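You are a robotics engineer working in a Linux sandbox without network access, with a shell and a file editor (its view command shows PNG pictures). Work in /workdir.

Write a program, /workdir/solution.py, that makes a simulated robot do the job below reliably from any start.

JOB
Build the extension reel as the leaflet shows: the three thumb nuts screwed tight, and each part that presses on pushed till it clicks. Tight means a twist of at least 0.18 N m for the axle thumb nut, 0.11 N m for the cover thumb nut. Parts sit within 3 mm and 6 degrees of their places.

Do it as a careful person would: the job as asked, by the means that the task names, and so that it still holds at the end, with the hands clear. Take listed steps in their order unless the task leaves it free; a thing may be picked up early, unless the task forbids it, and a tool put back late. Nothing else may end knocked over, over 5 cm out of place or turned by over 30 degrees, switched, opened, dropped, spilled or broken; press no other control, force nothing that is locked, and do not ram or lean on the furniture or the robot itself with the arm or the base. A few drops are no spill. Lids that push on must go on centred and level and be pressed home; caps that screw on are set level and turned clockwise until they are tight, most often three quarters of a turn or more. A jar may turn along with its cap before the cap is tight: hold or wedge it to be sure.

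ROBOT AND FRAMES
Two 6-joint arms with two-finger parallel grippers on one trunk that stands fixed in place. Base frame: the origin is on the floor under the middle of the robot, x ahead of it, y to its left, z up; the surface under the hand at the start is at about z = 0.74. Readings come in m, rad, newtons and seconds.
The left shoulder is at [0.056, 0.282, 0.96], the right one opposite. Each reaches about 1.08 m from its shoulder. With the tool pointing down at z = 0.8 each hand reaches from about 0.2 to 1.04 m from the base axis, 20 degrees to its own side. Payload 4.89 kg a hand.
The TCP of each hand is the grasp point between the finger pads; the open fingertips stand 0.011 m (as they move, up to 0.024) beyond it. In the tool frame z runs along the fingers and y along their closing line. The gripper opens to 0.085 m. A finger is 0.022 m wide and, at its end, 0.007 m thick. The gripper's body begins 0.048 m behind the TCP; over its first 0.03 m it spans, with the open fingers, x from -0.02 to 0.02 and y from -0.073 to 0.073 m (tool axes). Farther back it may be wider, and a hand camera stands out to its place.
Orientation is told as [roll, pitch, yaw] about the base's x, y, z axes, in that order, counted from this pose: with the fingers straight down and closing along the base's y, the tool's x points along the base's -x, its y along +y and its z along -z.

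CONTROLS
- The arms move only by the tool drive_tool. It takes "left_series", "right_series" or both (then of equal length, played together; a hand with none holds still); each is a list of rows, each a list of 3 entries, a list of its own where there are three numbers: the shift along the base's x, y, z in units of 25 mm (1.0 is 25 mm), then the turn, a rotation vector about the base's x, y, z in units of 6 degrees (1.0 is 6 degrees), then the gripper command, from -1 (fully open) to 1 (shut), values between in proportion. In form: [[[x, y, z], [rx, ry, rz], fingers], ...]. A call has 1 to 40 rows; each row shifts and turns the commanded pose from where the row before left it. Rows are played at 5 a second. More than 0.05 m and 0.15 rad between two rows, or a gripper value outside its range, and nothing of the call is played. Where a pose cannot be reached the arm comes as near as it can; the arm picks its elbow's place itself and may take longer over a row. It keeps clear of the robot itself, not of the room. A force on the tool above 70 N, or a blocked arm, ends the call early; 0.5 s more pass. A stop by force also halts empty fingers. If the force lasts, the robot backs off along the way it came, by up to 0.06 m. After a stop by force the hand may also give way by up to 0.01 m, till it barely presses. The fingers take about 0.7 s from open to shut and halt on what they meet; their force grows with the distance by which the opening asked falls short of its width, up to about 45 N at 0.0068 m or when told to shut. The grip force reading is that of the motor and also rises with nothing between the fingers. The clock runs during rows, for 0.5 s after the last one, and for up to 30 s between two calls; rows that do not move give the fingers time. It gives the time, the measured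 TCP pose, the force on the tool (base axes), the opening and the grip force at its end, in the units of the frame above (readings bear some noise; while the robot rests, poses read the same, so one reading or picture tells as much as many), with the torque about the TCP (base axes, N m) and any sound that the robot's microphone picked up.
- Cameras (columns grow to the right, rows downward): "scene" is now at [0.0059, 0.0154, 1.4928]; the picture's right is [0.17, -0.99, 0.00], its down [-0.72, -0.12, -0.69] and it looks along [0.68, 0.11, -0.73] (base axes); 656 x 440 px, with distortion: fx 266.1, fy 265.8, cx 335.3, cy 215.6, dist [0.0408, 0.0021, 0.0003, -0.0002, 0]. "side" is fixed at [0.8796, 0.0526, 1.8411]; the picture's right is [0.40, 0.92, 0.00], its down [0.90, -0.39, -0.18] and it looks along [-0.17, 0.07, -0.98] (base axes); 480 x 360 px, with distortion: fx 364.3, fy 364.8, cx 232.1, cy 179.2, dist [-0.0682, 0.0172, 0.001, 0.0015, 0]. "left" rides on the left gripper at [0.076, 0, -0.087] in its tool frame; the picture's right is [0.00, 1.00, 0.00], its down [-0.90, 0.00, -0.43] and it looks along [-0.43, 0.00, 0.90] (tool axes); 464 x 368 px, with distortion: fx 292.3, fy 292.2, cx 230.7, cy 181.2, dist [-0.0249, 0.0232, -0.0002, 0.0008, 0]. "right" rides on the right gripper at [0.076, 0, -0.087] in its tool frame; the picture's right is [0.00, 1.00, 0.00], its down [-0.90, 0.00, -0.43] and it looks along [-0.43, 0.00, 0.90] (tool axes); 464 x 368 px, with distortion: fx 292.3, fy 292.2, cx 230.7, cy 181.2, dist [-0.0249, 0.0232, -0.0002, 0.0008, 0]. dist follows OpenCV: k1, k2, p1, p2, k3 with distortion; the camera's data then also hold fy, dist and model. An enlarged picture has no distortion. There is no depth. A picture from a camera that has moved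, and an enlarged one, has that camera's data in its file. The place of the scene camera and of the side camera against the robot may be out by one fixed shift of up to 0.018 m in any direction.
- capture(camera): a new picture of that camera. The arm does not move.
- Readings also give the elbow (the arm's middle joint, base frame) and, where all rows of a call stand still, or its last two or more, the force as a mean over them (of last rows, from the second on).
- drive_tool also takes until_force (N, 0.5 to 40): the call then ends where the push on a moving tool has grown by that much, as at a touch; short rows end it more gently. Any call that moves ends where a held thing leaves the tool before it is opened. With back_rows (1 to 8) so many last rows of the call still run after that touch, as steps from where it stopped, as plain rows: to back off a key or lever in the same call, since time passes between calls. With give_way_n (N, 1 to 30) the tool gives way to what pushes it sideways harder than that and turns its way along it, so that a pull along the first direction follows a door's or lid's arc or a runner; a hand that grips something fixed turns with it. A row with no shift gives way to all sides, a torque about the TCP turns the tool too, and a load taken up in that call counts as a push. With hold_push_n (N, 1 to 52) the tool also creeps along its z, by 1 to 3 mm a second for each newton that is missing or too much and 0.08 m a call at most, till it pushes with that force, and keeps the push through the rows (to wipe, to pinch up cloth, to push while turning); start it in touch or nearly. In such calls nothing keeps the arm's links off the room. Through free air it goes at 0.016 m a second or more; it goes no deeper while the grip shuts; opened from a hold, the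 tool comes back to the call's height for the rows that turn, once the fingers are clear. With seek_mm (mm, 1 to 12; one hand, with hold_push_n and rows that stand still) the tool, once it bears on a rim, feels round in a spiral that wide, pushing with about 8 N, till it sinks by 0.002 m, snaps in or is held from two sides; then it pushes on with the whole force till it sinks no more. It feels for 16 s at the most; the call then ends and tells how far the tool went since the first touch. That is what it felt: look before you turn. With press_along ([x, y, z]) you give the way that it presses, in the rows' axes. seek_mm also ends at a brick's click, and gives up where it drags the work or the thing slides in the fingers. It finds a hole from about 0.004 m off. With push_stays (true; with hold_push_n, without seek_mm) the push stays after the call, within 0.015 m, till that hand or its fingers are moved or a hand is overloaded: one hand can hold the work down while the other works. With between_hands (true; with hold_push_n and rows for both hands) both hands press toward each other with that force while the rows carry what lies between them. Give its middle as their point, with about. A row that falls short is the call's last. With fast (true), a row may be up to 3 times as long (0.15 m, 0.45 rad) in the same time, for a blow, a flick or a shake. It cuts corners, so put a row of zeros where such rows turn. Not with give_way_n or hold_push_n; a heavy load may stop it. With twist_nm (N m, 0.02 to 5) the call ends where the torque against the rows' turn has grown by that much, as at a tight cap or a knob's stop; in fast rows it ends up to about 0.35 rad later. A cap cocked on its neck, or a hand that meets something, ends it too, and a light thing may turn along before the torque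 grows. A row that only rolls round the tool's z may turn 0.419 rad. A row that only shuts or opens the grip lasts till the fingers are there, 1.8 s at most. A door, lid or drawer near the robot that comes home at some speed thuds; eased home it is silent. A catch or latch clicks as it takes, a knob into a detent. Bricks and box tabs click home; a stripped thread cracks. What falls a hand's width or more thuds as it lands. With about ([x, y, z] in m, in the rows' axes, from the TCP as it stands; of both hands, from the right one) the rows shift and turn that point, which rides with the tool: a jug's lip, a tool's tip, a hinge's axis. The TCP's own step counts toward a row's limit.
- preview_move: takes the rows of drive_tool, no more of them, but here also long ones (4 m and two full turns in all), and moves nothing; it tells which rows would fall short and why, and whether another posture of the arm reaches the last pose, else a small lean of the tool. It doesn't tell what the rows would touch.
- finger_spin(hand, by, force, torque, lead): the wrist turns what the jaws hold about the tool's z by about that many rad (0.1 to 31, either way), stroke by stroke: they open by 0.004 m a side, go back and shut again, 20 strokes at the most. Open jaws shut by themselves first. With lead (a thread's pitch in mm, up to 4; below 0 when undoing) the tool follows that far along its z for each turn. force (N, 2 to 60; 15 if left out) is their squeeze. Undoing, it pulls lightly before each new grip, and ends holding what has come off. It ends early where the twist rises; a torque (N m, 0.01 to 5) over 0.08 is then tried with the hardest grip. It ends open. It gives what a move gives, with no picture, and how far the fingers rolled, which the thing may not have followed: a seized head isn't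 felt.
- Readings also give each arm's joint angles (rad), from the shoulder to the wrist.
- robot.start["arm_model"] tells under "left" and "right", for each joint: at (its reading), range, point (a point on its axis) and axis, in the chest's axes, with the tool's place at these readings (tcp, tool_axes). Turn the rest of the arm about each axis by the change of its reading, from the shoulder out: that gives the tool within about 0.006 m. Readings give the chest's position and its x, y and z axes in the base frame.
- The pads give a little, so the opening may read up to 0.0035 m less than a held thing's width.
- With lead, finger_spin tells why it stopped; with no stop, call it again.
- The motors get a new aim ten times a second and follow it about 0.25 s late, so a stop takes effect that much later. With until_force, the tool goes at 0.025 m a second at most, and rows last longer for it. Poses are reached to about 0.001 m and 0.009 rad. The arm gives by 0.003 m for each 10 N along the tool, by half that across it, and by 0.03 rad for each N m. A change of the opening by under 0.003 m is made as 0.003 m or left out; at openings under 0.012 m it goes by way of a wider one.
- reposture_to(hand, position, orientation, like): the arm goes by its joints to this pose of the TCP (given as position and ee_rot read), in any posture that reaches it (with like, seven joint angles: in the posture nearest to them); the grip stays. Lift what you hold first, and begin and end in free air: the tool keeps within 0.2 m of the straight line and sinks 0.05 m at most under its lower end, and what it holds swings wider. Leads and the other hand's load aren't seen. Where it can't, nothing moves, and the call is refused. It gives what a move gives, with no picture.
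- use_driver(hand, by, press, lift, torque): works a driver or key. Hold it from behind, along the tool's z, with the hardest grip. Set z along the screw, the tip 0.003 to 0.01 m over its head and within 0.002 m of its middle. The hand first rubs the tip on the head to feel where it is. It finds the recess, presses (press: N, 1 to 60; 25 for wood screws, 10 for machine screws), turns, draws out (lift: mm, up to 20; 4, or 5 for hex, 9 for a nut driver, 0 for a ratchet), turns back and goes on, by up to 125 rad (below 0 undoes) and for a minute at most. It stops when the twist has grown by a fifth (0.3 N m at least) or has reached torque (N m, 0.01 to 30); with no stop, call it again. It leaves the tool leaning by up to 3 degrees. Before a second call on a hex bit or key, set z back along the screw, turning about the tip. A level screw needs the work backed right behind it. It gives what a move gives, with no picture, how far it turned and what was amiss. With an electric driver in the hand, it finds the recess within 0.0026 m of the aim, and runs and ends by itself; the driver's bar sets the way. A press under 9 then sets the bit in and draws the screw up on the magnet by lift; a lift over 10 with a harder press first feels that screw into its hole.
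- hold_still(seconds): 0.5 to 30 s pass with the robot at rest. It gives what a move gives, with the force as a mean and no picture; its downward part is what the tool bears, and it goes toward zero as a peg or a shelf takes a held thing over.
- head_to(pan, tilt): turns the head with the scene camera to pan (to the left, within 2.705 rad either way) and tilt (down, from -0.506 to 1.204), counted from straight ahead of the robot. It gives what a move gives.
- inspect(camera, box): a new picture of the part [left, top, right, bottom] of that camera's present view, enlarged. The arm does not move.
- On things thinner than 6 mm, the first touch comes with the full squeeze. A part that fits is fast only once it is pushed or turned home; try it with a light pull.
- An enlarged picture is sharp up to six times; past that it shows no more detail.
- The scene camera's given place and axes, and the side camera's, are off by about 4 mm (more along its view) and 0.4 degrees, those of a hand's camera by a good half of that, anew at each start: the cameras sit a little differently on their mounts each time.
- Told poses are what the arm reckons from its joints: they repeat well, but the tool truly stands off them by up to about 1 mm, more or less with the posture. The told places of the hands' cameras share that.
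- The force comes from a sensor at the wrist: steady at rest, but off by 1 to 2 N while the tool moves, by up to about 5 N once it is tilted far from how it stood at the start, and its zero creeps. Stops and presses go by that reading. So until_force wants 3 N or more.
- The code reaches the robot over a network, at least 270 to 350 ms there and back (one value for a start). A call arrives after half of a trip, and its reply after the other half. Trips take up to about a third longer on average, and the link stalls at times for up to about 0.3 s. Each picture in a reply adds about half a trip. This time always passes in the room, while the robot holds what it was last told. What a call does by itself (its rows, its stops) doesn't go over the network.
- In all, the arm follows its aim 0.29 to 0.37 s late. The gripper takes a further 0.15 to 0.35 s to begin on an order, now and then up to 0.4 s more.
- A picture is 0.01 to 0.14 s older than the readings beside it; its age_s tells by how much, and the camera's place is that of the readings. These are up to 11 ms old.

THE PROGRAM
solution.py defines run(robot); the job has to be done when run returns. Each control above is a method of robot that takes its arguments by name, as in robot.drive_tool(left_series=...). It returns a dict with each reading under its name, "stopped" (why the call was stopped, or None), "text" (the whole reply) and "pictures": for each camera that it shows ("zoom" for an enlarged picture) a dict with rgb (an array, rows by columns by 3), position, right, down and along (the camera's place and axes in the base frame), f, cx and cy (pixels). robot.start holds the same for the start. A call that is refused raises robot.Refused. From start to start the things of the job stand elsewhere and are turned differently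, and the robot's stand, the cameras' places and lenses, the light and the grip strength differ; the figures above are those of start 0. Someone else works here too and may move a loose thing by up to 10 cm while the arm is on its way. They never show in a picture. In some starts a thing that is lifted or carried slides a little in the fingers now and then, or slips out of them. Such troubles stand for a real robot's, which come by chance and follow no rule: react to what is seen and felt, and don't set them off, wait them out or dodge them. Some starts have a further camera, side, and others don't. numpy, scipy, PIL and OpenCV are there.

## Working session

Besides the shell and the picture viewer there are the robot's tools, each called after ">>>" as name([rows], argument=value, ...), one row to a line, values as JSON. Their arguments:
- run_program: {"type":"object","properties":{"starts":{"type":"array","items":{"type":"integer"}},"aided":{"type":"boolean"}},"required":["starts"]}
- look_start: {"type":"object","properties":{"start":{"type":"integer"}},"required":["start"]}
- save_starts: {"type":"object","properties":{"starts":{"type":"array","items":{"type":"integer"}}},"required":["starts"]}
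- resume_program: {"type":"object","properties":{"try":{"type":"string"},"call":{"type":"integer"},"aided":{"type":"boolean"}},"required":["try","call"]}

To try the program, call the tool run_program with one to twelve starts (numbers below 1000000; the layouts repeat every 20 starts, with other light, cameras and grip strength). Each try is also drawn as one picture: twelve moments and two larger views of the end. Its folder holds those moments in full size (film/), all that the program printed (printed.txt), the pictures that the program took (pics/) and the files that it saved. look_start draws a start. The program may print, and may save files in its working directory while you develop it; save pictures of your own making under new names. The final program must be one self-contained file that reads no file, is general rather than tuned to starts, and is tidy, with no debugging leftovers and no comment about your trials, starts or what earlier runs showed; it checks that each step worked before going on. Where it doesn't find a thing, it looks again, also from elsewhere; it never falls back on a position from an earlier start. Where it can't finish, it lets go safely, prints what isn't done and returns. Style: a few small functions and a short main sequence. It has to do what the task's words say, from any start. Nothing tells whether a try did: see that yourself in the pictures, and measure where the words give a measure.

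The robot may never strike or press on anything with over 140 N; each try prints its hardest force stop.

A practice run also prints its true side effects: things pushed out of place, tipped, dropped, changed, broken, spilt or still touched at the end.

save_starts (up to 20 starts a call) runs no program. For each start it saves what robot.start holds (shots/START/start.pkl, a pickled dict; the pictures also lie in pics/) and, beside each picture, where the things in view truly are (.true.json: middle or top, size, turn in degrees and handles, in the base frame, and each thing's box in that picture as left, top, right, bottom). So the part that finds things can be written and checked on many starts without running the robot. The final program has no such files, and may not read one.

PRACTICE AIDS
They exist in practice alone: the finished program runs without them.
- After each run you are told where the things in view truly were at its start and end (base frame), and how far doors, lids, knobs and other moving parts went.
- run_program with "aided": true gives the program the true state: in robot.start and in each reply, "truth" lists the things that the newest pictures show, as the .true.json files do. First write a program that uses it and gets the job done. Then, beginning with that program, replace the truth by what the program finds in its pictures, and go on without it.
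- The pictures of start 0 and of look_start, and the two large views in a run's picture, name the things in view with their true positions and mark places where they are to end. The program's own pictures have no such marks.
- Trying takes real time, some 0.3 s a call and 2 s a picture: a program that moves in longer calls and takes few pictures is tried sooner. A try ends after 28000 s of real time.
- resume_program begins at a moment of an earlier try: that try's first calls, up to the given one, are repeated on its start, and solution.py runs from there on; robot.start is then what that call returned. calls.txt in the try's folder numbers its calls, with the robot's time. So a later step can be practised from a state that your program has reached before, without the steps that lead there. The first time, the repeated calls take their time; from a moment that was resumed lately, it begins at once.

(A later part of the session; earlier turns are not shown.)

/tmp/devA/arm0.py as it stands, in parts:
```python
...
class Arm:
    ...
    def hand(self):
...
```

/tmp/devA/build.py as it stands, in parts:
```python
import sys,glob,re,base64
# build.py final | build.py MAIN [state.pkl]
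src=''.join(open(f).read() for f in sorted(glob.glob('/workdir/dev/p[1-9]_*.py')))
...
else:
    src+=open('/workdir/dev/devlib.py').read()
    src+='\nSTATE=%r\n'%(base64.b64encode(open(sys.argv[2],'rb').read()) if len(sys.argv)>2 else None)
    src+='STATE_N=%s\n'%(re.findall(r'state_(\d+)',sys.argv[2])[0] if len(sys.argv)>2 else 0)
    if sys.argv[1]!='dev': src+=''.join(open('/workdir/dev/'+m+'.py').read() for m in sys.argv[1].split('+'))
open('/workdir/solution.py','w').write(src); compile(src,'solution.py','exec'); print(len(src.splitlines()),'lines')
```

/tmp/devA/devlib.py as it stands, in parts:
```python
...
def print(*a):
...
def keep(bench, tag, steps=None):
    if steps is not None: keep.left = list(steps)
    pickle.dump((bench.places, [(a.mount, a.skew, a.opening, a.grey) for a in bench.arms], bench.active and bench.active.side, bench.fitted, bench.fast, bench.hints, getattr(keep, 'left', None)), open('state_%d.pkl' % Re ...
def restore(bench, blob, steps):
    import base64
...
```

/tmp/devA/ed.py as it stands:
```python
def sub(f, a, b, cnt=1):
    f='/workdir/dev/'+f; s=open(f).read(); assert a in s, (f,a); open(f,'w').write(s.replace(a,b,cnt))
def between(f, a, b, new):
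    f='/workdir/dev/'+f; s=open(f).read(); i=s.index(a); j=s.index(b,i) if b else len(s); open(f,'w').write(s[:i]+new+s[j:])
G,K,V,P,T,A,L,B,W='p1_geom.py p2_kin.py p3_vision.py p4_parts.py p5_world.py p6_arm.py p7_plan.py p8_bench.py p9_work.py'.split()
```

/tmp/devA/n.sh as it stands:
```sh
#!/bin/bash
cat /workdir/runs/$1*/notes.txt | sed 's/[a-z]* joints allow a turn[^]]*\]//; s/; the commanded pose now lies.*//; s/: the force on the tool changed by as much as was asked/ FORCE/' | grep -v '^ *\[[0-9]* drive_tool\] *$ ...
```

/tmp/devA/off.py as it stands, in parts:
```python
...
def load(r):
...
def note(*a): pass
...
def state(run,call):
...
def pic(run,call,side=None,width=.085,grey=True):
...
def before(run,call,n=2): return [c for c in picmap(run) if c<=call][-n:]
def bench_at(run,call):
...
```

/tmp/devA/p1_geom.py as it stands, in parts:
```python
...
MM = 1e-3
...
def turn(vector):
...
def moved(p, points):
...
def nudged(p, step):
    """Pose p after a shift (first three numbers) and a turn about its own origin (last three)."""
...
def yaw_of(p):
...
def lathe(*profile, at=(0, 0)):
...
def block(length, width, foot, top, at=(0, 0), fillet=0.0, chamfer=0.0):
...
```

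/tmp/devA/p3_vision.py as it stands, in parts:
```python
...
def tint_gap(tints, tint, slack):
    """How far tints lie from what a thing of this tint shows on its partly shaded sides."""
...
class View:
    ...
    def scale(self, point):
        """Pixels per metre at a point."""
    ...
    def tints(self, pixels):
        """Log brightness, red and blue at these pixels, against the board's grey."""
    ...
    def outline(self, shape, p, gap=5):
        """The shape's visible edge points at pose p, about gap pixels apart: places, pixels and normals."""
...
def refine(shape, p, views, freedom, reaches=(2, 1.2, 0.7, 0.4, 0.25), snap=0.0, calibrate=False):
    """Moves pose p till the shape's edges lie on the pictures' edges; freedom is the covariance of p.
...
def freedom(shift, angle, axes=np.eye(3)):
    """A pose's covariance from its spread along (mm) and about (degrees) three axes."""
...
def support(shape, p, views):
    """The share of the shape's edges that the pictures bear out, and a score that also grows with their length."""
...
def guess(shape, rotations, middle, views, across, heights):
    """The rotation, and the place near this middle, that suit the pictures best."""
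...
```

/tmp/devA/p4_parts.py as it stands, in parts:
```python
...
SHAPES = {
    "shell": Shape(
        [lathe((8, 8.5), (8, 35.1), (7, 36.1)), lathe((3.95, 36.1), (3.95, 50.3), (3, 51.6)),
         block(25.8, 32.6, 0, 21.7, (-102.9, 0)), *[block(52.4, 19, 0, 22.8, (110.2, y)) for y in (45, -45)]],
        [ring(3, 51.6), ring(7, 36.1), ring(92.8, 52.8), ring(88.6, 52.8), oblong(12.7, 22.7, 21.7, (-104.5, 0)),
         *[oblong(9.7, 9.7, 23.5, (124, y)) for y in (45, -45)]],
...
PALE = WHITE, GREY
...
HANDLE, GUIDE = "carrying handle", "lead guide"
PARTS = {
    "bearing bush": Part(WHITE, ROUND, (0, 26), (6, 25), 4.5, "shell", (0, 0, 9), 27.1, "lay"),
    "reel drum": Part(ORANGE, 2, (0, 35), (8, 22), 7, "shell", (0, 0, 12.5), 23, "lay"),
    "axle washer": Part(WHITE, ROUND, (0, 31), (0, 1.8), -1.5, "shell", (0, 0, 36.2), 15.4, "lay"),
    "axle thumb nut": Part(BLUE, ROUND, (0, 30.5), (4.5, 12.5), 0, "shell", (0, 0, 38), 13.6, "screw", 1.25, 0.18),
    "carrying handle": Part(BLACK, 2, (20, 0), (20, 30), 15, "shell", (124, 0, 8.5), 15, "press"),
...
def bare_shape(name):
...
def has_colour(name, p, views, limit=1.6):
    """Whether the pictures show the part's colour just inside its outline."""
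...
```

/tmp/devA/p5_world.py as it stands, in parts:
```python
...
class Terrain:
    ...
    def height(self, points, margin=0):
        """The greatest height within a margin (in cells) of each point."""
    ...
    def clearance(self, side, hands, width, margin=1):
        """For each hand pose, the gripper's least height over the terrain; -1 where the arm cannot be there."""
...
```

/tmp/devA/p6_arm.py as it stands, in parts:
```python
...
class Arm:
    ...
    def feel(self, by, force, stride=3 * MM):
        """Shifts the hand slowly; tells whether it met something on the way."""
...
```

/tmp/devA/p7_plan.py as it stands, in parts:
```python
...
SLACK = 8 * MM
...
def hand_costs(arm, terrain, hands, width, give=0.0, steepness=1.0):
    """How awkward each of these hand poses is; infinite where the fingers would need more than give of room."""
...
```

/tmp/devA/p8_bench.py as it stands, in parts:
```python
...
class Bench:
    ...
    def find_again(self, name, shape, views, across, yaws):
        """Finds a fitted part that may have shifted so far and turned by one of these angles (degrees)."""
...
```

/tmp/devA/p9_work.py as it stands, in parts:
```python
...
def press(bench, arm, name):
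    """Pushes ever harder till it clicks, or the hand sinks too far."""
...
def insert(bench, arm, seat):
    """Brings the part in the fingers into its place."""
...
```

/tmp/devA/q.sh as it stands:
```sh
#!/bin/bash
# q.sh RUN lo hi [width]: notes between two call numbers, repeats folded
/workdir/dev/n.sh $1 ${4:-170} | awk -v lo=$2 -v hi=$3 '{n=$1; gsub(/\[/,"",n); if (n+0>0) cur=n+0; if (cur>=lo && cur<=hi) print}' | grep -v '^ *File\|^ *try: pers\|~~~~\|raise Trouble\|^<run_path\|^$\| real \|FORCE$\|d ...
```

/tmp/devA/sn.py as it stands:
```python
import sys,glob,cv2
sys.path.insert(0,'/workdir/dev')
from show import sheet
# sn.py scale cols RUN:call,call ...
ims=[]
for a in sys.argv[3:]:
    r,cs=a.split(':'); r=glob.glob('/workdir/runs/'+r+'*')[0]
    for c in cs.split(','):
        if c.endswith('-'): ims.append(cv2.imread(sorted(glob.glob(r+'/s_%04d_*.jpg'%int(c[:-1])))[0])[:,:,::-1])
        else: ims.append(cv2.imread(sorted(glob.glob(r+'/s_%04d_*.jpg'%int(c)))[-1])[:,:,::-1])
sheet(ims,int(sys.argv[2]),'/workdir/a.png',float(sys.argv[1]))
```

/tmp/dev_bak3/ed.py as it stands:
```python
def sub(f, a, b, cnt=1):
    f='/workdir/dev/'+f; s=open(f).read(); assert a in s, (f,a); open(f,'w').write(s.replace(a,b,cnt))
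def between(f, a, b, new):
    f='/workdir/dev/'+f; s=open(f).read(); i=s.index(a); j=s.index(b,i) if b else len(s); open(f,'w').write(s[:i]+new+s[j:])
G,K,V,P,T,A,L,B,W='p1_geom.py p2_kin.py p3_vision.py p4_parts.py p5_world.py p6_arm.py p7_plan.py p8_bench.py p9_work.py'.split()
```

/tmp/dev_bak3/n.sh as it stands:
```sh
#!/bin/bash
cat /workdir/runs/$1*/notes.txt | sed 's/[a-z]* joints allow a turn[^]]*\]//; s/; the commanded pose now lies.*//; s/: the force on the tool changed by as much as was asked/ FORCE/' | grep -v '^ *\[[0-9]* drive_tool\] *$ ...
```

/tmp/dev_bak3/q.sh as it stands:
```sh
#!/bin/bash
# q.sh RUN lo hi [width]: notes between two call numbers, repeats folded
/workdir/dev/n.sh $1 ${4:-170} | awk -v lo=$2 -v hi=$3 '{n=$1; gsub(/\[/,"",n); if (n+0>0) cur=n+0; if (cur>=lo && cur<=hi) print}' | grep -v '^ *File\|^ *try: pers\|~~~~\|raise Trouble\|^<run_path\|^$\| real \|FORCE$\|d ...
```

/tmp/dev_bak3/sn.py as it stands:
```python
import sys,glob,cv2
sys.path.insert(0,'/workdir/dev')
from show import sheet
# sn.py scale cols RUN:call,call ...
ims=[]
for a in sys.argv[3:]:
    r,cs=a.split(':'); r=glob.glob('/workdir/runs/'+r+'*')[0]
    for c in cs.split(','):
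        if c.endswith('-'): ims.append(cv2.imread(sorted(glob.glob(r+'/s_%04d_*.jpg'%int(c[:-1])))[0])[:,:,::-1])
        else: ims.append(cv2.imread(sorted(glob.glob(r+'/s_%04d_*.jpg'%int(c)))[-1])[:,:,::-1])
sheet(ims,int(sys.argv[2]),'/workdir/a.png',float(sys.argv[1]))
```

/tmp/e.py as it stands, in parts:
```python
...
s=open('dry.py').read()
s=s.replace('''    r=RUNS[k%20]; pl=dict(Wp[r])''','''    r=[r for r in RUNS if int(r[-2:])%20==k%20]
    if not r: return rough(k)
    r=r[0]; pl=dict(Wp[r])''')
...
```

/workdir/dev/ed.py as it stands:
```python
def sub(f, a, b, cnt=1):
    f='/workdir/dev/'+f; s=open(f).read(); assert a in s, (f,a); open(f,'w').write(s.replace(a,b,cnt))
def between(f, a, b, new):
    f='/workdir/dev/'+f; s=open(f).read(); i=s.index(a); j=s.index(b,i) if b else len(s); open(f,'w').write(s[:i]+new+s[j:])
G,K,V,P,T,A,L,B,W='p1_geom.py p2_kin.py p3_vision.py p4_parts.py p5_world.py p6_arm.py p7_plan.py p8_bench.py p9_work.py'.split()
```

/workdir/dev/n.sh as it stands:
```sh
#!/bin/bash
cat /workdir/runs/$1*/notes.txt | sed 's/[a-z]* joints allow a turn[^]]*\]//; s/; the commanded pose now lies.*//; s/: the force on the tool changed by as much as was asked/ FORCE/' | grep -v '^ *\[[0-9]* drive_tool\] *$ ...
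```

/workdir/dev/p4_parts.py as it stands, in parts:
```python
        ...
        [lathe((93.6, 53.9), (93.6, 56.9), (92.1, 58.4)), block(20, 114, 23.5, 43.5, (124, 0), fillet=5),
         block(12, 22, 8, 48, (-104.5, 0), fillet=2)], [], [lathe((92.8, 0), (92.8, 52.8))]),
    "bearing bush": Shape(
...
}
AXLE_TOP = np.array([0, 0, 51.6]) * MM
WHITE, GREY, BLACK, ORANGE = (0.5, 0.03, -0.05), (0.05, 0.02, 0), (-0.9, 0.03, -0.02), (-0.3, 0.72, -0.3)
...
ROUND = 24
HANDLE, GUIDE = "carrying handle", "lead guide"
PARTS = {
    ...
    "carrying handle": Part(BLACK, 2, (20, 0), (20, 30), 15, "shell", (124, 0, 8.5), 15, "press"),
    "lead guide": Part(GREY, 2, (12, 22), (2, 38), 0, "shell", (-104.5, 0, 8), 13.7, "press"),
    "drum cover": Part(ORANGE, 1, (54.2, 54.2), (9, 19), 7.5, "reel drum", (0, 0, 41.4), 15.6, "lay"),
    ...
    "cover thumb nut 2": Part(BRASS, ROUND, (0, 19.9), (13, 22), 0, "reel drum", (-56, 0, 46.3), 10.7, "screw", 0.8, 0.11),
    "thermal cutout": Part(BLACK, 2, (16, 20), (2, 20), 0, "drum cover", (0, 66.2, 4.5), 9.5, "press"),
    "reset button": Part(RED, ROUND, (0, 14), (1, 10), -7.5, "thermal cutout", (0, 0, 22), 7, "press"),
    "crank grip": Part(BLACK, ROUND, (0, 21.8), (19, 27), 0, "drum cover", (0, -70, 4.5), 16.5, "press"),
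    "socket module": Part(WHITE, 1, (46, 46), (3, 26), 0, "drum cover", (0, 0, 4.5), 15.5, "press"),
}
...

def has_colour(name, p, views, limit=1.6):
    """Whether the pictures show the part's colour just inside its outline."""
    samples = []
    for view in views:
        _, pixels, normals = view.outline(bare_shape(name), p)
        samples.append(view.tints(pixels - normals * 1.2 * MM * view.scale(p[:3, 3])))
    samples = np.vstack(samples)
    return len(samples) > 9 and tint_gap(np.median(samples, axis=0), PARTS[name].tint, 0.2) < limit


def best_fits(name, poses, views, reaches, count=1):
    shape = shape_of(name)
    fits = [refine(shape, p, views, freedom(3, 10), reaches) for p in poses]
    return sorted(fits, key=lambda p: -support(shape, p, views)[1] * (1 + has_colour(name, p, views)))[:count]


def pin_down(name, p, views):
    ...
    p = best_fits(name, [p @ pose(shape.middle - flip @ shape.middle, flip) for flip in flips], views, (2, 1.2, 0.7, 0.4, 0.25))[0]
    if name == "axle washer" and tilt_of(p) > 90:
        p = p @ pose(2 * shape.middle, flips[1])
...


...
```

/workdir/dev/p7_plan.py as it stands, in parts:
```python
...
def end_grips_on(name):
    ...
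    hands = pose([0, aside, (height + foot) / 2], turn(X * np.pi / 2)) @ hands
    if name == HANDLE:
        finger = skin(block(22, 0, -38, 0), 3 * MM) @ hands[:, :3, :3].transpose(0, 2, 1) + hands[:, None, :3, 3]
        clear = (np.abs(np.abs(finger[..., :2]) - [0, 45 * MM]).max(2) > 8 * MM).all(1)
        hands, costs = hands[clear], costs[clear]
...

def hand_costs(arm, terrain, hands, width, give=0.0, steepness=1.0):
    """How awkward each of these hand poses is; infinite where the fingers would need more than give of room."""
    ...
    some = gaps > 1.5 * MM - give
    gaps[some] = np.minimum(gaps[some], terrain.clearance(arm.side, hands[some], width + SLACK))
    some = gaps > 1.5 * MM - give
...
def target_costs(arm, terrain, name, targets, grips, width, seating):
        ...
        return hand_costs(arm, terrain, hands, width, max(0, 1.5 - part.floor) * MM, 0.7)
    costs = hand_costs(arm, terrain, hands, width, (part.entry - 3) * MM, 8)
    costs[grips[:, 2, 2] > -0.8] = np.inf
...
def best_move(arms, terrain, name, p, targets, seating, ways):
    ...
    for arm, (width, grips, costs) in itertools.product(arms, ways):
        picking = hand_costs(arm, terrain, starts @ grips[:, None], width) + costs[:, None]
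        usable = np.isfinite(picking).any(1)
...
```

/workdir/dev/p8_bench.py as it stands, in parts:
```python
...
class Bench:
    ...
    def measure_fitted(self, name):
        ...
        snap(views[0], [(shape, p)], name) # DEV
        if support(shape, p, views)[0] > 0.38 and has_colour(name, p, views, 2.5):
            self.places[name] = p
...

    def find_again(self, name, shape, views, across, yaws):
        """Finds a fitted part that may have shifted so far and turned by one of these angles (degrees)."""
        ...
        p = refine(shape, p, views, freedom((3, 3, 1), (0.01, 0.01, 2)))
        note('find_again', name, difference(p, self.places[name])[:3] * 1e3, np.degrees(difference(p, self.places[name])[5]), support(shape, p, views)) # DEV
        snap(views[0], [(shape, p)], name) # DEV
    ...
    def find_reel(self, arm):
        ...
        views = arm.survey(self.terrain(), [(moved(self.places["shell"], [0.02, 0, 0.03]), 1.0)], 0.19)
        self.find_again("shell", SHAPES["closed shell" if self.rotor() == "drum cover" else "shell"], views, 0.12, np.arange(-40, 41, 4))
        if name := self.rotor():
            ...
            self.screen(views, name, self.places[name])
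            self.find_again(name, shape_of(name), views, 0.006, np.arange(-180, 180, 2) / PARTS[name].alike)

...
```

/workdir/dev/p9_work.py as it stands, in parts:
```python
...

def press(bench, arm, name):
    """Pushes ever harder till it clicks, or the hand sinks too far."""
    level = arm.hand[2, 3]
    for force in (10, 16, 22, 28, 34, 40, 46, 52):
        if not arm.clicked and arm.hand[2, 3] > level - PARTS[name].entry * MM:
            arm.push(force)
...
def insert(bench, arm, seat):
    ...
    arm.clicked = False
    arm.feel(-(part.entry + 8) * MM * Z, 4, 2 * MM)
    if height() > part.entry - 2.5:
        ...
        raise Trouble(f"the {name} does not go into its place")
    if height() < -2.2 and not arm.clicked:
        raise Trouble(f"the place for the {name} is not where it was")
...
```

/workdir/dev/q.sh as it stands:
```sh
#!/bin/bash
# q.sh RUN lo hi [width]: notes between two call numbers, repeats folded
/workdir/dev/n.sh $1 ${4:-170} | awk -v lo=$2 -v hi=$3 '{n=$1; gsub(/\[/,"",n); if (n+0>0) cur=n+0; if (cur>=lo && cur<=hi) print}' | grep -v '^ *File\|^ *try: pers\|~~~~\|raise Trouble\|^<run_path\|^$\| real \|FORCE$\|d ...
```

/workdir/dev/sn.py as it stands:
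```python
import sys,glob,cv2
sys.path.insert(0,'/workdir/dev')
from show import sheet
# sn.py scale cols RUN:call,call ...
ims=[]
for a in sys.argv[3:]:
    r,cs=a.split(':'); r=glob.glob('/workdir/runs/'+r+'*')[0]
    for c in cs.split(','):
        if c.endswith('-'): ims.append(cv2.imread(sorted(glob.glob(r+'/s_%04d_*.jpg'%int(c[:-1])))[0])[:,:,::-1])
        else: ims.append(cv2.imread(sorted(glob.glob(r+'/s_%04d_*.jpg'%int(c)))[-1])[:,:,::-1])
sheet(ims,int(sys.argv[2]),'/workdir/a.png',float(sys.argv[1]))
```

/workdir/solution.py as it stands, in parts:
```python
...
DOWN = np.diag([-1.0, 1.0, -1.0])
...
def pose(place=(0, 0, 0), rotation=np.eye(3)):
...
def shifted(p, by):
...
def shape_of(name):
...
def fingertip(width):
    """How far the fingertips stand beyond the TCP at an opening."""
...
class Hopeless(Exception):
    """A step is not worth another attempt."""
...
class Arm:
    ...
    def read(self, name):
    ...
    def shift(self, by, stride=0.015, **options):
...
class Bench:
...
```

```bash
cd /workdir/dev && grep -l "crack" ../runs/017*/notes.txt; cat > t15.py <<'EOF'
from off import *
import collections
R=collections.defaultdict(list)
for r in sorted(glob.glob('/workdir/runs/017*')):
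    run=os.path.basename(r); S=pickle.load(open(r+'/snaps.pkl','rb'))
    for l in open(r+'/notes.txt'):
        m=re.match(r'(\d+) \d+s fitted (.*?) \[',l)
        if not m: continue
        c,name=int(m[1]),m[2]
        if PARTS[name].base=='shell' : continue
        p=[s for s in S if s[0]==c and s[1]==name][-1][3]; side=state(run,c)[2]
        vs=[pic(run,k,side) for k in before(run,c,4)[::2]]
        ins,outs=[],[]
        for v in vs:
            _,px,nm=v.outline(bare_shape(name),p); s=MM*v.scale(p[:3,3])
            ins.append(v.tints(px-nm*1.2*s)); outs.append(v.tints(px+nm*2*s))
        ins,outs=np.vstack(ins),np.vstack(outs); t=PARTS[name].tint
        R[name.rstrip(' 12')].append(np.r_[np.median(ins,0),np.median(outs,0),tint_gap(np.median(ins,0),t,.2),np.percentile(tint_gap(ins,t,.2),[10,25,50])])
for k,v in R.items(): print(k,PARTS.get(k,PARTS['cover thumb nut 1']).tint); v=np.array(v); print('  med',np.median(v,0)); print('  max',v.max(0))
EOF
python3 t15.py
```

```text
drum cover (-0.3, 0.72, -0.3)
  med [-0.16  0.81 -0.53 -0.11  0.1  -0.03  1.14  0.91  1.06  1.2 ]
  max [-0.06  0.84 -0.5  -0.04  0.18 -0.01  1.29  1.02  1.19  1.33]
cover thumb nut (-0.4, 0.24, -0.72)
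  med [-1.04  0.86 -1.05 -0.33  0.69 -0.29  2.05  1.03  1.54  2.26]
  max [-0.79  0.97 -0.82 -0.18  0.74 -0.24  2.65  1.67  1.93  2.72]
thermal cutout (-0.9, 0.03, -0.02)
  med [-0.81  0.18 -0.09 -0.49  0.71 -0.3   1.15  0.78  1.22  2.33]
  max [-0.68  0.3  -0.07 -0.29  0.76 -0.27  1.56  1.02  1.77  2.62]
reset button (-0.4, 1.0, -0.1)
  med [-0.78  1.28 -0.18 -0.34  0.62 -0.23  0.75  0.64  0.75  0.91]
  max [-0.56  1.31 -0.16 -0.11  0.7  -0.21  0.85  0.88  1.01  1.15]
crank grip (-0.9, 0.03, -0.02)
  med [-1.23  0.56 -0.24 -0.35  0.67 -0.28  2.78  0.31  0.66  2.8 ]
  max [-1.04  0.58 -0.2  -0.18  0.69 -0.26  2.89  0.44  0.82  2.98]
socket module (0.5, 0.03, -0.05)
  med [-0.08  0.08 -0.1  -0.39  0.79 -0.44  0.61  0.37  0.6   0.87]
  max [ 0.41  0.39 -0.08 -0.31  0.82 -0.35  1.89  0.62  0.74  1.94]
```

```bash
cd /workdir/dev && cat > /tmp/e2.py <<'EOF'
import sys; sys.path.insert(0,'/workdir/dev')
from ed import *
between(P,"def has_colour","def best_fits",'''def has_colour(name, p, views, limit=1.6):
    """Whether the pictures show the part's colour just inside its outline; a dark part may mirror the orange around it."""
    samples, tint = [], PARTS[name].tint
    for view in views:
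        _, pixels, normals = view.outline(bare_shape(name), p)
        samples.append(view.tints(pixels[:, None] + normals[:, None] * [[-1.2], [2]] * MM * view.scale(p[:3, 3])))
    if len(samples := np.vstack(samples)) < 10:
        return False
    inside, around = np.median(samples, axis=0)
    cast = around * [0, 0.8, 0.8] * (around[1] > 0.4 and tint not in PALE)
    return tint_gap(np.array([inside, inside - cast]), tint, 0.2).min() < limit


''')
sub(B,"if support(shape, p, views)[0] > 0.38 and has_colour(name, p, views, 2.5):","if support(shape, p, views)[0] > (0.38 if has_colour(name, p, views, 2.5) else 0.65):")
between(B,"    def find_again","        note('find_again'",'''    def find_again(self, name, shape, views, spans, yaws):
        """Finds a fitted part that may have shifted, searching ever smaller spans, and turned by one of these angles (degrees)."""
        p = self.places[name]
        rotations = [turn(Z * yaw) @ p[:3, :3] for yaw in np.radians(yaws)]
        for across in spans:
            p = guess(shape, rotations, moved(p, shape.middle), views, across, 0)
        p = refine(shape, p, views, freedom((3, 3, 1), (0.01, 0.01, 2)), (3, 2, 1.2, 0.7, 0.4, 0.25))
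''')
sub(B,"views, 0.12, np.arange(-40, 41, 4))","views, (0.12, 0.018), np.arange(-40, 41, 2))")
sub(B,"views, 0.006, np.arange(-180, 180, 2)","views, (0.006,), np.arange(-180, 180, 2)")
sub(P,"block(12, 22, 8, 48, (-104.5, 0), fillet=2)], [], [lathe((92.8, 0), (92.8, 52.8))]),","block(12, 22, 7, 47, (-104.5, 0), fillet=2)], [], [lathe((92.8, 0), (92.8, 52.8))]),")
sub(P,'''AXLE_TOP = ''','''SHAPES["shell"].middle = SHAPES["closed shell"].middle = 26 * MM * Z
SHAPES["carrying handle"].middle = 25 * MM * Z
AXLE_TOP = ''')
sub(P,'''    if name == HANDLE:
        shape.middle = 25 * MM * Z
''','')
sub(P,'(-104.5, 0, 8), 13.7,','(-104.5, 0, 7), 14.7,')
sub(P,'(0, 66.2, 4.5), 9.5,','(0, 66.2, 5.1), 8.9,')
sub(P,'(0, -70, 4.5), 16.5,','(0, -70, 5.1), 15.9,')
sub(P,'"drum cover", (0, 0, 4.5), 15.5,','"drum cover", (0, 0, 5.1), 14.9,')
sub(L,"terrain.clearance(arm.side, hands[some], width + SLACK))","terrain.clearance(arm.side, hands[some], width + SLACK, margin))")
sub(L,"give=0.0, steepness=1.0):","give=0.0, steepness=1.0, margin=1):")
sub(L,"(part.entry - 3) * MM, 8)","(part.entry - 3) * MM, 8, 0)")
sub(L,"picking = hand_costs(arm, terrain, starts @ grips[:, None], width) + costs[:, None]","picking = hand_costs(arm, terrain, starts @ grips[:, None], width, 4 * MM * (name == WASHER)) + costs[:, None]")
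sub(P,'HANDLE, GUIDE = "carrying handle", "lead guide"','WASHER, HANDLE, GUIDE = "axle washer", "carrying handle", "lead guide"')
sub(P,'if name == "axle washer" and','if name == WASHER and')
between(W,"def press(bench","        if not arm.clicked and",'''def press(bench, arm, name, depth):
    """Pushes ever harder till it clicks, or the hand has sunk by more than a depth."""
    level = arm.hand[2, 3]
    for force in (10, 16, 22, 28, 34, 40, 46, 52):
''')
sub(W,"level - PARTS[name].entry * MM:","level - depth:")
sub(W,"        press(bench, arm, name)\n        height()","        press(bench, arm, name, (height() + 3.5) * MM)\n        height()")
sub(W,"        press(bench, arm, name)\n    arm.shift","        press(bench, arm, name, PARTS[name].entry * MM)\n    arm.shift")
sub(W,"arm.feel(-(part.entry + 8) * MM * Z, 4, 2 * MM)","arm.feel(-(part.entry + 10) * MM * Z, 4, 2 * MM)")
sub(W,"if height() < -2.2 and not arm.clicked:","if height() < -4 and not arm.clicked:")
EOF
python3 /tmp/e2.py && cat > t16.py <<'EOF'
from off import *
from multiprocessing import Pool
def one(r):
    run=os.path.basename(r); S=pickle.load(open(r+'/snaps.pkl','rb')); out=[]
    for l in open(r+'/notes.txt'):
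        m=re.match(r'(\d+) \d+s find_again shell',l)
        if not m: continue
        c=int(m[1]); b=bench_at(run,c); side=state(run,c)[2]
        rng=np.random.default_rng(c); ref0=state(run,480)[0]['shell']; b.places['shell']=nudged(ref0,np.r_[rng.uniform(-.08,.08,2),0,0,0,rng.uniform(-.5,.5)])
        vs=[pic(run,k,side) for k in before(run,c,2)]; sh=SHAPES['closed shell' if 'drum cover' in b.fitted else 'shell']
        t=time.time()
        try: b.find_again('shell',sh,vs,(.12,.018),np.arange(-40,41,2))
        except Trouble: out.append('X'); continue
        out.append('%.1f/%.2f'%(np.degrees(yaw_of(b.places['shell'])),support(sh,b.places['shell'],vs)[0]))
    return run[-2:]+' '+' '.join(out)+' %.1fs'%(time.time()-t)
for l in Pool(2).imap(one,sorted(glob.glob('/workdir/runs/017*'))): print(l)
EOF
OMP_NUM_THREADS=1 python3 t16.py
```

```text
61 -4.3/0.63 -9.2/0.41 -1.9/0.41 -4.5/0.77 -3.9/0.77 -3.9/0.78 -3.9/0.78 -4.3/0.76 -3.6/0.74 -3.6/0.75 -3.8/0.75 0.6s
62 8.5/0.67 8.7/0.56 10.3/0.79 10.8/0.76 10.9/0.76 X 11.2/0.52 0.4s
64 2.2/0.61 4.5/0.40 X 2.6/0.61 1.0/0.49 4.3/0.77 2.3/0.63 4.1/0.78 3.7/0.73 3.6/0.72 3.4/0.72 3.2/0.73 2.7/0.69 3.4/0.71 3.4/0.72 4.3/0.68 3.8/0.73 3.7/0.73 3.7/0.73 3.7/0.73 0.4s
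65 -7.8/0.63 X -8.9/0.48 -8.8/0.77 -9.2/0.76 -9.4/0.76 X -9.6/0.72 0.4s
66 -0.3/0.62 -1.8/0.43 1.6/0.77 2.3/0.72 2.3/0.72 1.8/0.73 X 0.7s
67 -9.1/0.64 -9.0/0.52 -5.0/0.64 -5.5/0.79 X -5.5/0.80 -5.5/0.80 -5.5/0.78 0.3s
68 -0.5/0.64 -0.4/0.64 1.3s
69 -6.2/0.64 -6.4/0.52 -4.7/0.78 -4.7/0.78 -4.1/0.77 -4.2/0.77 -4.1/0.79 X 0.7s
71 -4.9/0.64 X -2.8/0.78 -2.5/0.77 -2.5/0.77 -2.6/0.77 -2.5/0.77 -2.6/0.79 -2.6/0.76 -2.6/0.75 -2.7/0.76 0.7s
73 -14.5/0.61 -17.0/0.49 X -14.0/0.76 -13.9/0.80 X X -14.0/0.74 0.4s
74 0.0/0.62 1.2s
75 0.3/0.65 0.2/0.56 0.0/0.68 1.9/0.75 1.9/0.76 1.9/0.75 1.8/0.74 1.9/0.73 X 0.8s
```

```bash
cd /workdir/dev && cat > t16.py <<'EOF'
from off import *
from multiprocessing import Pool
def one(r):
    run=os.path.basename(r); S=pickle.load(open(r+'/snaps.pkl','rb')); out=[]
    for l in open(r+'/notes.txt'):
        m=re.match(r'(\d+) \d+s find_again shell',l)
        if not m: continue
        c=int(m[1]); b=bench_at(run,c); side=state(run,c)[2]
        rng=np.random.default_rng(c); ref0=state(run,480)[0]['shell']; b.places['shell']=nudged(ref0,AMP*np.r_[rng.uniform(-.08,.08,2),0,0,0,rng.uniform(-.5,.5)])
        vs=[pic(run,k,side) for k in before(run,c,2)]; sh=SHAPES['closed shell' if 'drum cover' in b.fitted else 'shell']
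        t=time.time()
        try: b.find_again('shell',sh,vs,SP,np.arange(-40,41,2))
        except Trouble: out.append('X'); continue
        out.append('%.1f/%.2f'%(np.degrees(yaw_of(b.places['shell'])),support(sh,b.places['shell'],vs)[0]))
    return run[-2:]+' '+' '.join(out[:12])+' %.1fs'%(time.time()-t)
for AMP,SP in eval(sys.argv[1]):
    print(AMP,SP)
    for l in Pool(2).imap(one,sorted(glob.glob('/workdir/runs/017*'))): print(l)
EOF
OMP_NUM_THREADS=1 python3 t16.py "[(1,(.12,.05,.02,.008)),(.1,(.12,.05,.02,.008))]"
```

```text
1 (0.12, 0.05, 0.02, 0.008)
61 -4.3/0.63 -4.3/0.53 -4.3/0.53 -4.5/0.77 -3.9/0.77 -3.9/0.78 -3.9/0.78 -4.1/0.76 -3.7/0.74 -3.6/0.75 -3.6/0.75 0.9s
62 8.5/0.67 8.7/0.56 10.3/0.79 10.8/0.76 10.9/0.76 11.0/0.76 10.4/0.72 1.0s
64 2.2/0.61 2.2/0.51 3.6/0.79 4.5/0.78 4.5/0.77 4.3/0.77 4.2/0.78 4.1/0.78 3.7/0.73 3.5/0.72 3.4/0.72 3.3/0.73 0.9s
65 -7.8/0.63 -9.0/0.48 -8.9/0.48 -8.6/0.77 -9.2/0.76 -9.3/0.76 -9.2/0.76 -9.8/0.72 1.0s
66 -0.3/0.62 -0.3/0.52 1.6/0.77 2.3/0.72 2.3/0.72 2.2/0.73 2.1/0.76 1.5s
67 -9.0/0.64 -9.0/0.52 -6.2/0.78 -5.5/0.79 -5.4/0.79 -5.5/0.80 -5.5/0.80 -5.5/0.78 1.1s
68 -0.5/0.64 -0.4/0.64 2.1s
69 -6.2/0.64 -6.4/0.52 -4.7/0.78 -4.7/0.78 -4.1/0.77 -4.2/0.77 -4.1/0.79 -4.1/0.76 0.9s
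71 -4.8/0.64 -4.8/0.52 -2.8/0.78 -2.6/0.77 -2.5/0.77 -2.4/0.77 -2.5/0.77 -2.6/0.79 -2.7/0.76 -2.6/0.75 -2.7/0.76 1.4s
73 -14.5/0.61 -16.9/0.49 -17.0/0.50 -14.0/0.76 -13.8/0.80 -13.9/0.81 -15.0/0.63 -14.0/0.74 1.3s
74 0.0/0.62 2.0s
75 0.3/0.65 0.2/0.56 1.4/0.76 1.9/0.75 1.9/0.76 2.0/0.75 1.9/0.74 1.9/0.73 2.0/0.74 1.1s
0.1 (0.12, 0.05, 0.02, 0.008)
61 -4.3/0.63 -4.3/0.54 -4.3/0.53 -4.5/0.77 -3.9/0.77 -3.9/0.78 -4.0/0.78 -4.1/0.76 -3.6/0.74 -3.6/0.75 -3.7/0.75 1.0s
62 8.5/0.67 8.7/0.56 10.3/0.79 10.8/0.76 10.9/0.76 11.0/0.76 10.4/0.72 1.4s
64 2.2/0.61 2.3/0.51 3.6/0.79 4.5/0.78 4.6/0.77 4.3/0.77 4.1/0.78 4.1/0.78 3.7/0.73 3.5/0.72 3.3/0.72 3.3/0.73 1.0s
65 -7.8/0.63 -9.0/0.48 -8.9/0.48 -8.6/0.77 -9.2/0.76 -9.3/0.76 -9.2/0.76 -9.8/0.72 1.1s
66 -0.3/0.62 -0.3/0.52 1.6/0.76 2.3/0.72 2.3/0.72 2.3/0.73 2.1/0.76 1.0s
67 -9.1/0.64 -9.0/0.52 -6.3/0.78 -5.5/0.79 -5.4/0.79 -5.5/0.80 -5.4/0.80 -5.5/0.78 1.1s
68 -0.5/0.64 -0.4/0.64 2.2s
69 -6.2/0.64 -6.5/0.52 -4.7/0.78 -4.6/0.78 -4.1/0.77 -4.2/0.77 -4.1/0.79 -4.1/0.76 1.1s
71 -4.9/0.64 -4.8/0.52 -2.9/0.78 -2.6/0.77 -2.6/0.77 -2.5/0.77 -2.4/0.78 -2.7/0.79 -2.6/0.76 -2.6/0.75 -2.7/0.76 1.0s
73 -14.5/0.61 -16.9/0.49 -17.0/0.50 -14.0/0.76 -13.9/0.80 -13.9/0.81 -15.1/0.62 -14.0/0.74 1.1s
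74 0.0/0.62 2.0s
75 0.3/0.65 0.2/0.56 1.4/0.76 1.9/0.75 1.9/0.76 2.0/0.75 1.9/0.74 2.0/0.73 2.0/0.74 1.1s
```

```bash
cd /workdir/dev && cat > /tmp/e3.py <<'EOF'
import sys; sys.path.insert(0,'/workdir/dev')
from ed import *
sub(B,"(0.12, 0.018)","(0.12, 0.05, 0.02, 0.008)")
sub('build.py',"    if sys.argv[1]!='dev'","    src+='STOP=%r\\n'%__import__('os').environ.get('STOP')\n    if sys.argv[1]!='dev'")
sub('devlib.py',"    if steps is not None: keep.left = list(steps)\n","    if steps is not None: keep.left = list(steps)\n    if tag == STOP: raise Hopeless('asked to stop')\n")
EOF
python3 /tmp/e3.py; STOP="fitting the axle washer" python3 build.py dev ../runs/017_start68/state_180.pkl; sed -i 's/^STATE_N=180/STATE_N=233/' ../solution.py; sed -n '230,236p' ../runs/017_start68/calls.txt | cut -c1-120
```

```text
1808 lines
230 547.1 s drive_tool
231 547.5 s inspect
232 553.2 s drive_tool
233 553.6 s inspect
234 557.9 s drive_tool
235 558.3 s inspect
236 563.9 s drive_tool
```

>>> resume_program(try="017_start68", call=233)

```text
start 68: the program ran to its end; ended at 1344 s after 300 calls; force stops 1, the hardest at 70 N; side effects: none; picture: runs/018_start68/film.png
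truly, at the start (base frame, m): bearing bush middle [0.63, 0.269, 0.765], turned -150.0 degrees; reel drum middle [0.793, 0.15, 0.781], turned -90.0 degrees; axle washer middle [0.783, 0.287, 0.761], turned -90.0 degrees; drum cover middle [0.788, -0.295, 0.763], turned -90.0 degrees; axle thumb nut middle [0.61, 0.337, 0.754], turned -169.0 degrees; lead guide middle [0.801, 0.356, 0.746], turned 48.0 degrees; cover thumb nut middle [0.603, -0.266, 0.764], turned 102.0 degrees; cover thumb nut middle [0.861, -0.492, 0.75], turned -179.0 degrees; thermal cutout middle [0.676, -0.501, 0.748], turned -47.0 degrees; reset button middle [0.888, -0.41, 0.758], turned 105.0 degrees; socket module middle [0.645, 0.14, 0.766], turned -170.0 degrees; crank grip middle [0.717, -0.502, 0.75], turned -162.0 degrees; carrying handle middle [0.616, -0.362, 0.762], turned -141.0 degrees; reel shell middle [0.753, -0.07, 0.778], turned -90.0 degrees; reel parts board middle [0.748, -0.07, 0.755], turned -90.0 degrees
truly, at the end (base frame, m): bearing bush middle [0.743, -0.07, 0.774], turned -167.0 degrees; reel drum middle [0.743, -0.07, 0.793], turned -89.0 degrees; axle washer middle [0.779, 0.24, 0.753], turned -111.0 degrees; drum cover middle [0.788, -0.295, 0.763], turned -90.0 degrees; axle thumb nut middle [0.61, 0.337, 0.754], turned -170.0 degrees; lead guide middle [0.801, 0.356, 0.746], turned 48.0 degrees; cover thumb nut middle [0.603, -0.266, 0.764], turned 102.0 degrees; cover thumb nut middle [0.861, -0.492, 0.75], turned -179.0 degrees; thermal cutout middle [0.676, -0.501, 0.748], turned -47.0 degrees; reset button middle [0.888, -0.41, 0.758], turned 105.0 degrees; socket module middle [0.645, 0.14, 0.766], turned -170.0 degrees; crank grip middle [0.717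, -0.502, 0.75], turned -162.0 degrees; carrying handle middle [0.616, -0.362, 0.762], turned -141.0 degrees
Stopped, as all attempts at this step came to nothing. Not done: fitting the axle washer, fitting the axle thumb nut, fi
```

```bash
cd /workdir/dev; ./q.sh 018_start68 0 420 190 | grep -v "identify\|follow\|find_again" | head -50; python3 - <<'EOF'
import cv2
im=cv2.imread('/workdir/start0/pics/000_right.png'); print(im.shape)
EOF
```

```text
244 577s measure axle washer left [ 2.32 10.78 11.85] tilt 61.98 (0.52 139.71)
244 577s TROUBLE the axle washer is not where it was
264 623s measure axle washer left [ 0.13 0.05 -0.03] tilt 0.00 (0.93 465.76)
264 623s PLAN axle washer left seat seat 2.80 lean 0.00 pick 0.00 tips [ 0. 0. -1.5]
266 627s pregrasp [ 0.1 -0.15 -0. ] (0.85 254.68)
269 633s grip axle washer 31.00 23.50 1.5 [-1.6 2.7 9. ]
270 635s TROUBLE the fingers missed the axle washer
280 660s measure axle washer left [-0.11 -0.2 -0.11] tilt 0.00 (0.94 441.00)
280 660s PLAN axle washer left seat seat 2.95 lean 0.00 pick 0.00 tips [ 0. 0. -1.5]
282 662s pregrasp [ 0.03 -0.19 -0.01] (0.92 248.55)
285 673s grip axle washer 31.00 22.90 0.0 [-1.1 0.6 9.1]
286 675s TROUBLE the fingers missed the axle washer
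370 911s measure axle washer left [0.13 0.11 0.19] tilt 0.00 (0.93 451.81)
370 911s PLAN axle washer left seat seat 3.13 lean 0.00 pick 0.00 tips [ 0. 0. -1.5]
372 919s pregrasp [ 0.04 -0.28 -0.01] (0.91 249.15)
375 930s grip axle washer 31.00 22.90 0.0 [-1.2 0.2 8.9]
376 932s TROUBLE the fingers missed the axle washer
386 955s measure axle washer left [ 0.63 -0.59 0.01] tilt 0.00 (0.92 416.14)
386 955s PLAN axle washer left seat seat 3.22 lean 0.00 pick 0.00 tips [ 0. 0. -1.5]
388 963s pregrasp [-0.08 -0.12 -0.01] (0.92 140.34)
391 970s grip axle washer 31.00 23.50 0.1 [-1.5 0.9 6.9]
392 972s TROUBLE the fingers missed the axle washer
402 995s measure axle washer left [ 0.38 0.4 -0.1 ] tilt 0.00 (0.93 481.43)
402 995s PLAN axle washer left seat seat 3.34 lean 0.00 pick 0.00 tips [ 0. 0. -1.5]
404 998s pregrasp [-0.04 0.1 -0. ] (0.92 250.09)
407 1009s grip axle washer 31.00 22.90 0.1 [-2.3 1. 8.4]
408 1011s TROUBLE the fingers missed the axle washer
(368, 464, 3)
```

```bash
cd /workdir/dev && grep -n -B6 -A6 "70 N\|too high\|above" ../runs/018_start68/notes.txt | cut -c1-260 | head -40; ./q.sh 018_start68 408 560 190 | grep -v "identify\|follow\|find_again" | head -30; python3 sn.py 0.9 3 018_start68:244,264,280
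```

```text
77-513 1296s grip axle washer 31.00 23.50 0.6 [-1.9  1.5  7.2]
78-514 1298s TROUBLE the fingers missed the axle washer
79-520 1311s follow shell [ 0.09  0.15 -0.07] -0.31 (0.71 222.70)
80-524 1321s measure axle washer left [-0.02 -0.81 -0.3 ] tilt 0.00 (0.93 522.28)
81-524 1321s PLAN axle washer left seat seat 4.55 lean 0.00 pick 0.00 tips [ 0.   0.  -1.5]
82-526 1329s pregrasp [-0.07  0.2  -0.  ] (0.94 259.01)
83:   [529 drive_tool] left joints allow a turn about the tool's z of: [5.061, -0.873] | stops so far: 1, the hardest at 70 N | stopped in row 1 (left hand): the force on the tool passed its limit at 70 N (the readings are from after the stop); the commanded p
84-529 1335s grip axle washer 31.00 20.00 0.0 [-0.9  0.1  6. ]
85-530 1336s TROUBLE the fingers missed the axle washer
86-530 1336s FAILED all attempts at this step came to nothing
87-533 1344s END 14 real 1082.70
408 1011s TROUBLE the fingers missed the axle washer
492 1248s measure axle washer left [0.01 0.2 0.08] tilt 0.00 (0.92 451.92)
492 1248s PLAN axle washer left seat seat 3.74 lean 0.00 pick 0.00 tips [ 0. 0. -1.5]
494 1253s pregrasp [ 0.34 -0.34 -0.01] (0.89 237.64)
497 1260s grip axle washer 31.00 22.90 0.1 [-1.3 -0.1 8.7]
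498 1262s TROUBLE the fingers missed the axle washer
508 1286s measure axle washer left [0.75 0.24 0.1 ] tilt 0.00 (0.93 504.97)
508 1286s PLAN axle washer left seat seat 4.14 lean 0.00 pick 0.00 tips [ 0. 0. -1.5]
510 1290s pregrasp [ 0.21 -0.01 -0.01] (0.90 295.20)
513 1296s grip axle washer 31.00 23.50 0.6 [-1.9 1.5 7.2]
514 1298s TROUBLE the fingers missed the axle washer
524 1321s measure axle washer left [-0.02 -0.81 -0.3 ] tilt 0.00 (0.93 522.28)
524 1321s PLAN axle washer left seat seat 4.55 lean 0.00 pick 0.00 tips [ 0. 0. -1.5]
526 1329s pregrasp [-0.07 0.2 -0. ] (0.94 259.01)
 [529 drive_tool] | stops so far: 1, the hardest at 70 N | stopped in row 1 (left hand): the force on the tool passed its limit at 70 N (the readings are from after the stop); the command
529 1335s grip axle washer 31.00 20.00 0.0 [-0.9 0.1 6. ]
530 1336s TROUBLE the fingers missed the axle washer
530 1336s FAILED all attempts at this step came to nothing
```

View /workdir/a.png

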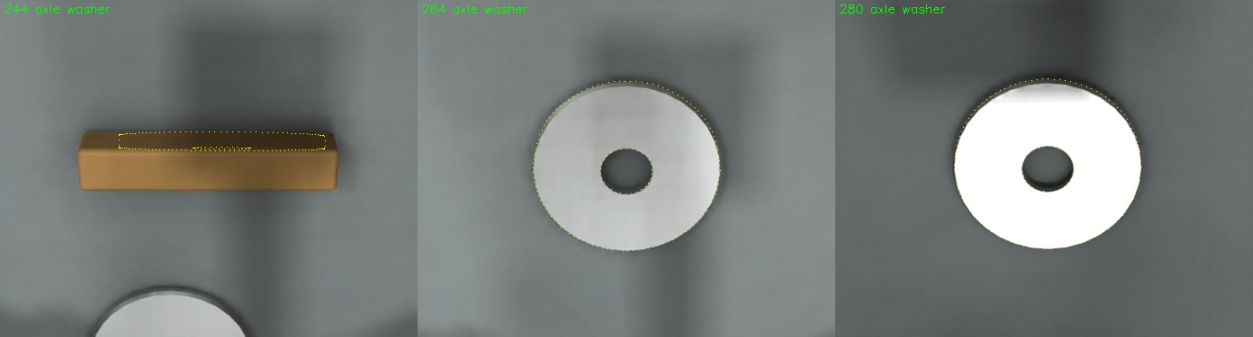

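```bash
cd /workdir/dev && ls ../runs/018_start68/state*; cat > exp6.py <<'EOF'


def run(robot):
    robot = Rec(robot); bench = Bench(robot); restore(bench, STATE, {})
    arm = bench.arms[0]; bench.places[WASHER] = pose([0.776, 0.24, 0.752])
    for k, (dz, ws, lean) in enumerate(VARIANTS):
        bench.measure(arm, WASHER); p = bench.places[WASHER]
        R = turn(X * lean) @ DOWN
        hand = pose(p[:3, 3] + fingertip(0.037) * -R[:, 2], R)
        arm.opening = 0.037
        arm.travel(bench.terrain(), shifted(hand, 0.04 * Z)); arm.settle(shifted(hand, 0.04 * Z))
        arm.shift(-0.034 * Z)
        arm.feel(-0.012 * Z, 3, 1 * MM)
        note('VAR', k, dz, ws, lean, 'touch', (arm.hand[2, 3] - hand[2, 3]) * 1e3, arm.read('contact_force'), arm.width * 1e3)
        if dz: arm.shift(2 * MM * Z); arm.shift((dz - 2) * MM * Z)
        note('  at', (arm.hand[2, 3] - hand[2, 3]) * 1e3, arm.read('contact_force'))
        for w in ws:
            arm.fingers(w * MM); note('  w', w, arm.width * 1e3, arm.read('finger_force'), (arm.hand[2, 3] - hand[2, 3]) * 1e3, arm.read('contact_force'))
        snap(arm.look(p[:3, 3], 0.03), [(shape_of(WASHER), p)], 'closed')
        arm.shift(0.012 * Z); note('  lifted', arm.width * 1e3, arm.read('finger_force'))
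        snap(arm.look(p[:3, 3], 0.03), [(shape_of(WASHER), p)], 'lifted')
        arm.shift(-0.0105 * Z); arm.fingers(0.04); arm.shift(0.05 * Z)
VARIANTS = [(0, (29,), 0), (0.8, (29,), 0), (0, (33.5, 30, 26), 0), (-1.5, (29.5,), 0), (1.3, (29.5, 25), 0)]
EOF
python3 build.py exp6 ../runs/017_start68/state_180.pkl; sed -i 's/^STATE_N=180/STATE_N=233/' ../solution.py
```

```text
1831 linesls: cannot access '../runs/018_start68/state*': No such file or directory
```

>>> resume_program(try="017_start68", call=233)

```text
start 68: the program ran to its end; ended at 717 s after 88 calls; force stops 0; side effects: none; picture: runs/019_start68/film.png
truly, at the start (base frame, m): bearing bush middle [0.63, 0.269, 0.765], turned -150.0 degrees; reel drum middle [0.793, 0.15, 0.781], turned -90.0 degrees; axle washer middle [0.783, 0.287, 0.761], turned -90.0 degrees; drum cover middle [0.788, -0.295, 0.763], turned -90.0 degrees; axle thumb nut middle [0.61, 0.337, 0.754], turned -169.0 degrees; lead guide middle [0.801, 0.356, 0.746], turned 48.0 degrees; cover thumb nut middle [0.603, -0.266, 0.764], turned 102.0 degrees; cover thumb nut middle [0.861, -0.492, 0.75], turned -179.0 degrees; thermal cutout middle [0.676, -0.501, 0.748], turned -47.0 degrees; reset button middle [0.888, -0.41, 0.758], turned 105.0 degrees; socket module middle [0.645, 0.14, 0.766], turned -170.0 degrees; crank grip middle [0.717, -0.502, 0.75], turned -162.0 degrees; carrying handle middle [0.616, -0.362, 0.762], turned -141.0 degrees; reel shell middle [0.753, -0.07, 0.778], turned -90.0 degrees; reel parts board middle [0.748, -0.07, 0.755], turned -90.0 degrees
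truly, at the end (base frame, m): bearing bush middle [0.743, -0.07, 0.774], turned -167.0 degrees; reel drum middle [0.743, -0.07, 0.793], turned -89.0 degrees; axle washer middle [0.775, 0.239, 0.753], turned -108.0 degrees; drum cover middle [0.788, -0.295, 0.763], turned -90.0 degrees; axle thumb nut middle [0.61, 0.337, 0.754], turned -169.0 degrees; lead guide middle [0.801, 0.356, 0.746], turned 48.0 degrees; cover thumb nut middle [0.603, -0.266, 0.764], turned 102.0 degrees; cover thumb nut middle [0.861, -0.492, 0.75], turned -179.0 degrees; thermal cutout middle [0.676, -0.501, 0.748], turned -47.0 degrees; reset button middle [0.888, -0.41, 0.758], turned 105.0 degrees; socket module middle [0.645, 0.14, 0.766], turned -170.0 degrees; crank grip middle [0.717, -0.502, 0.75], turned -162.0 degrees; carrying handle middle [0.616, -0.362, 0.762], turned -141.0 degrees; reel shell middle [0.753, -0.07, 0.778], turned -90.0 degrees; reel parts board middle [0.748, -0.07, 0.755], turned -90.0 degrees; red t-shirt middle [1.076, 0.387, 0.784], its own corners (two of the hem, then the upper outer ends) [[1.17, 0.396, 0.743], [1.066, 0.368, 0.742], [1.157, 0.516, 0.752], [1.145, 0.328, 0.741]], the middle of its top edge [0.966, 0.42, 0.745], 12% lying open
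```

```bash
cd /workdir/dev && ./q.sh 019_start68 0 999 190; python3 sn.py 0.6 4 019_start68:$(ls ../runs/019_start68/s_* | sed 's/.*s_0*\([0-9]*\)_.*/\1/' | head -12 | paste -sd,)
```

```text
240 564s measure axle washer left [-0.01 1.63 -0.03] tilt 0.00 (0.94 589.52)
245 577s VAR 0 0 (29) 0 touch -0.47 [-0.5 1.3 0.7] 37.60
245 577s at -0.47 [-0.5 1.3 0.7]
246 578s w 29 29.70 0.0 1.73 [-1.2 1. 4.5]
248 580s lifted 29.70 0.1
256 596s measure axle washer left [ 0.16 -0.36 -0.06] tilt 0.00 (0.94 599.03)
259 604s VAR 1 0.80 (29) 0 touch -0.39 [-0.6 0.8 0.6] 36.70
261 607s at 1.01 [-0.3 0.9 0. ]
262 609s w 29 28.80 0.4 1.81 [-1.1 0.6 3.4]
264 611s lifted 28.80 0.0
272 626s measure axle washer left [-0.28 -0.48 0.21] tilt 0.00 (0.90 548.99)
278 640s VAR 2 0 (33.50 30 26) 0 touch -0.43 [-0.6 0.3 1.2] 37.20
278 640s at -0.43 [-0.6 0.3 1.2]
279 642s w 33.50 33.20 0.2 -0.03 [0.2 1. 1.2]
280 644s w 30 28.40 0.1 1.97 [-1.2 0.8 3.9]
281 646s w 26 25.30 0.4 2.27 [-2.1 1.2 6.1]
283 647s lifted 25.30 0.2
291 663s measure axle washer left [-0.14 -0.93 -0.19] tilt 0.00 (0.93 565.97)
294 672s VAR 3 -1.50 (29.50) 0 touch -0.09 [0.2 0.9 0.8] 36.70
296 675s at -0.19 [-1.2 0.6 2.2]
297 676s w 29.50 30.40 1.1 0.41 [-1.9 0.1 5.6]
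299 678s lifted 29.90 0.2
307 693s measure axle washer left [-0.14 0.1 0.09] tilt 0.00 (0.93 573.77)
311 704s VAR 4 1.30 (29.50 25) 0 touch -0.78 [0. 0.9 0. ] 36.70
313 707s at 0.72 [-0.3 0.6 -0.1]
314 708s w 29.50 29.70 0.0 1.22 [-0.1 0.1 1.8]
315 710s w 25 24.40 0.0 2.32 [-0.9 -0.3 3.9]
317 712s lifted 24.90 0.1
```

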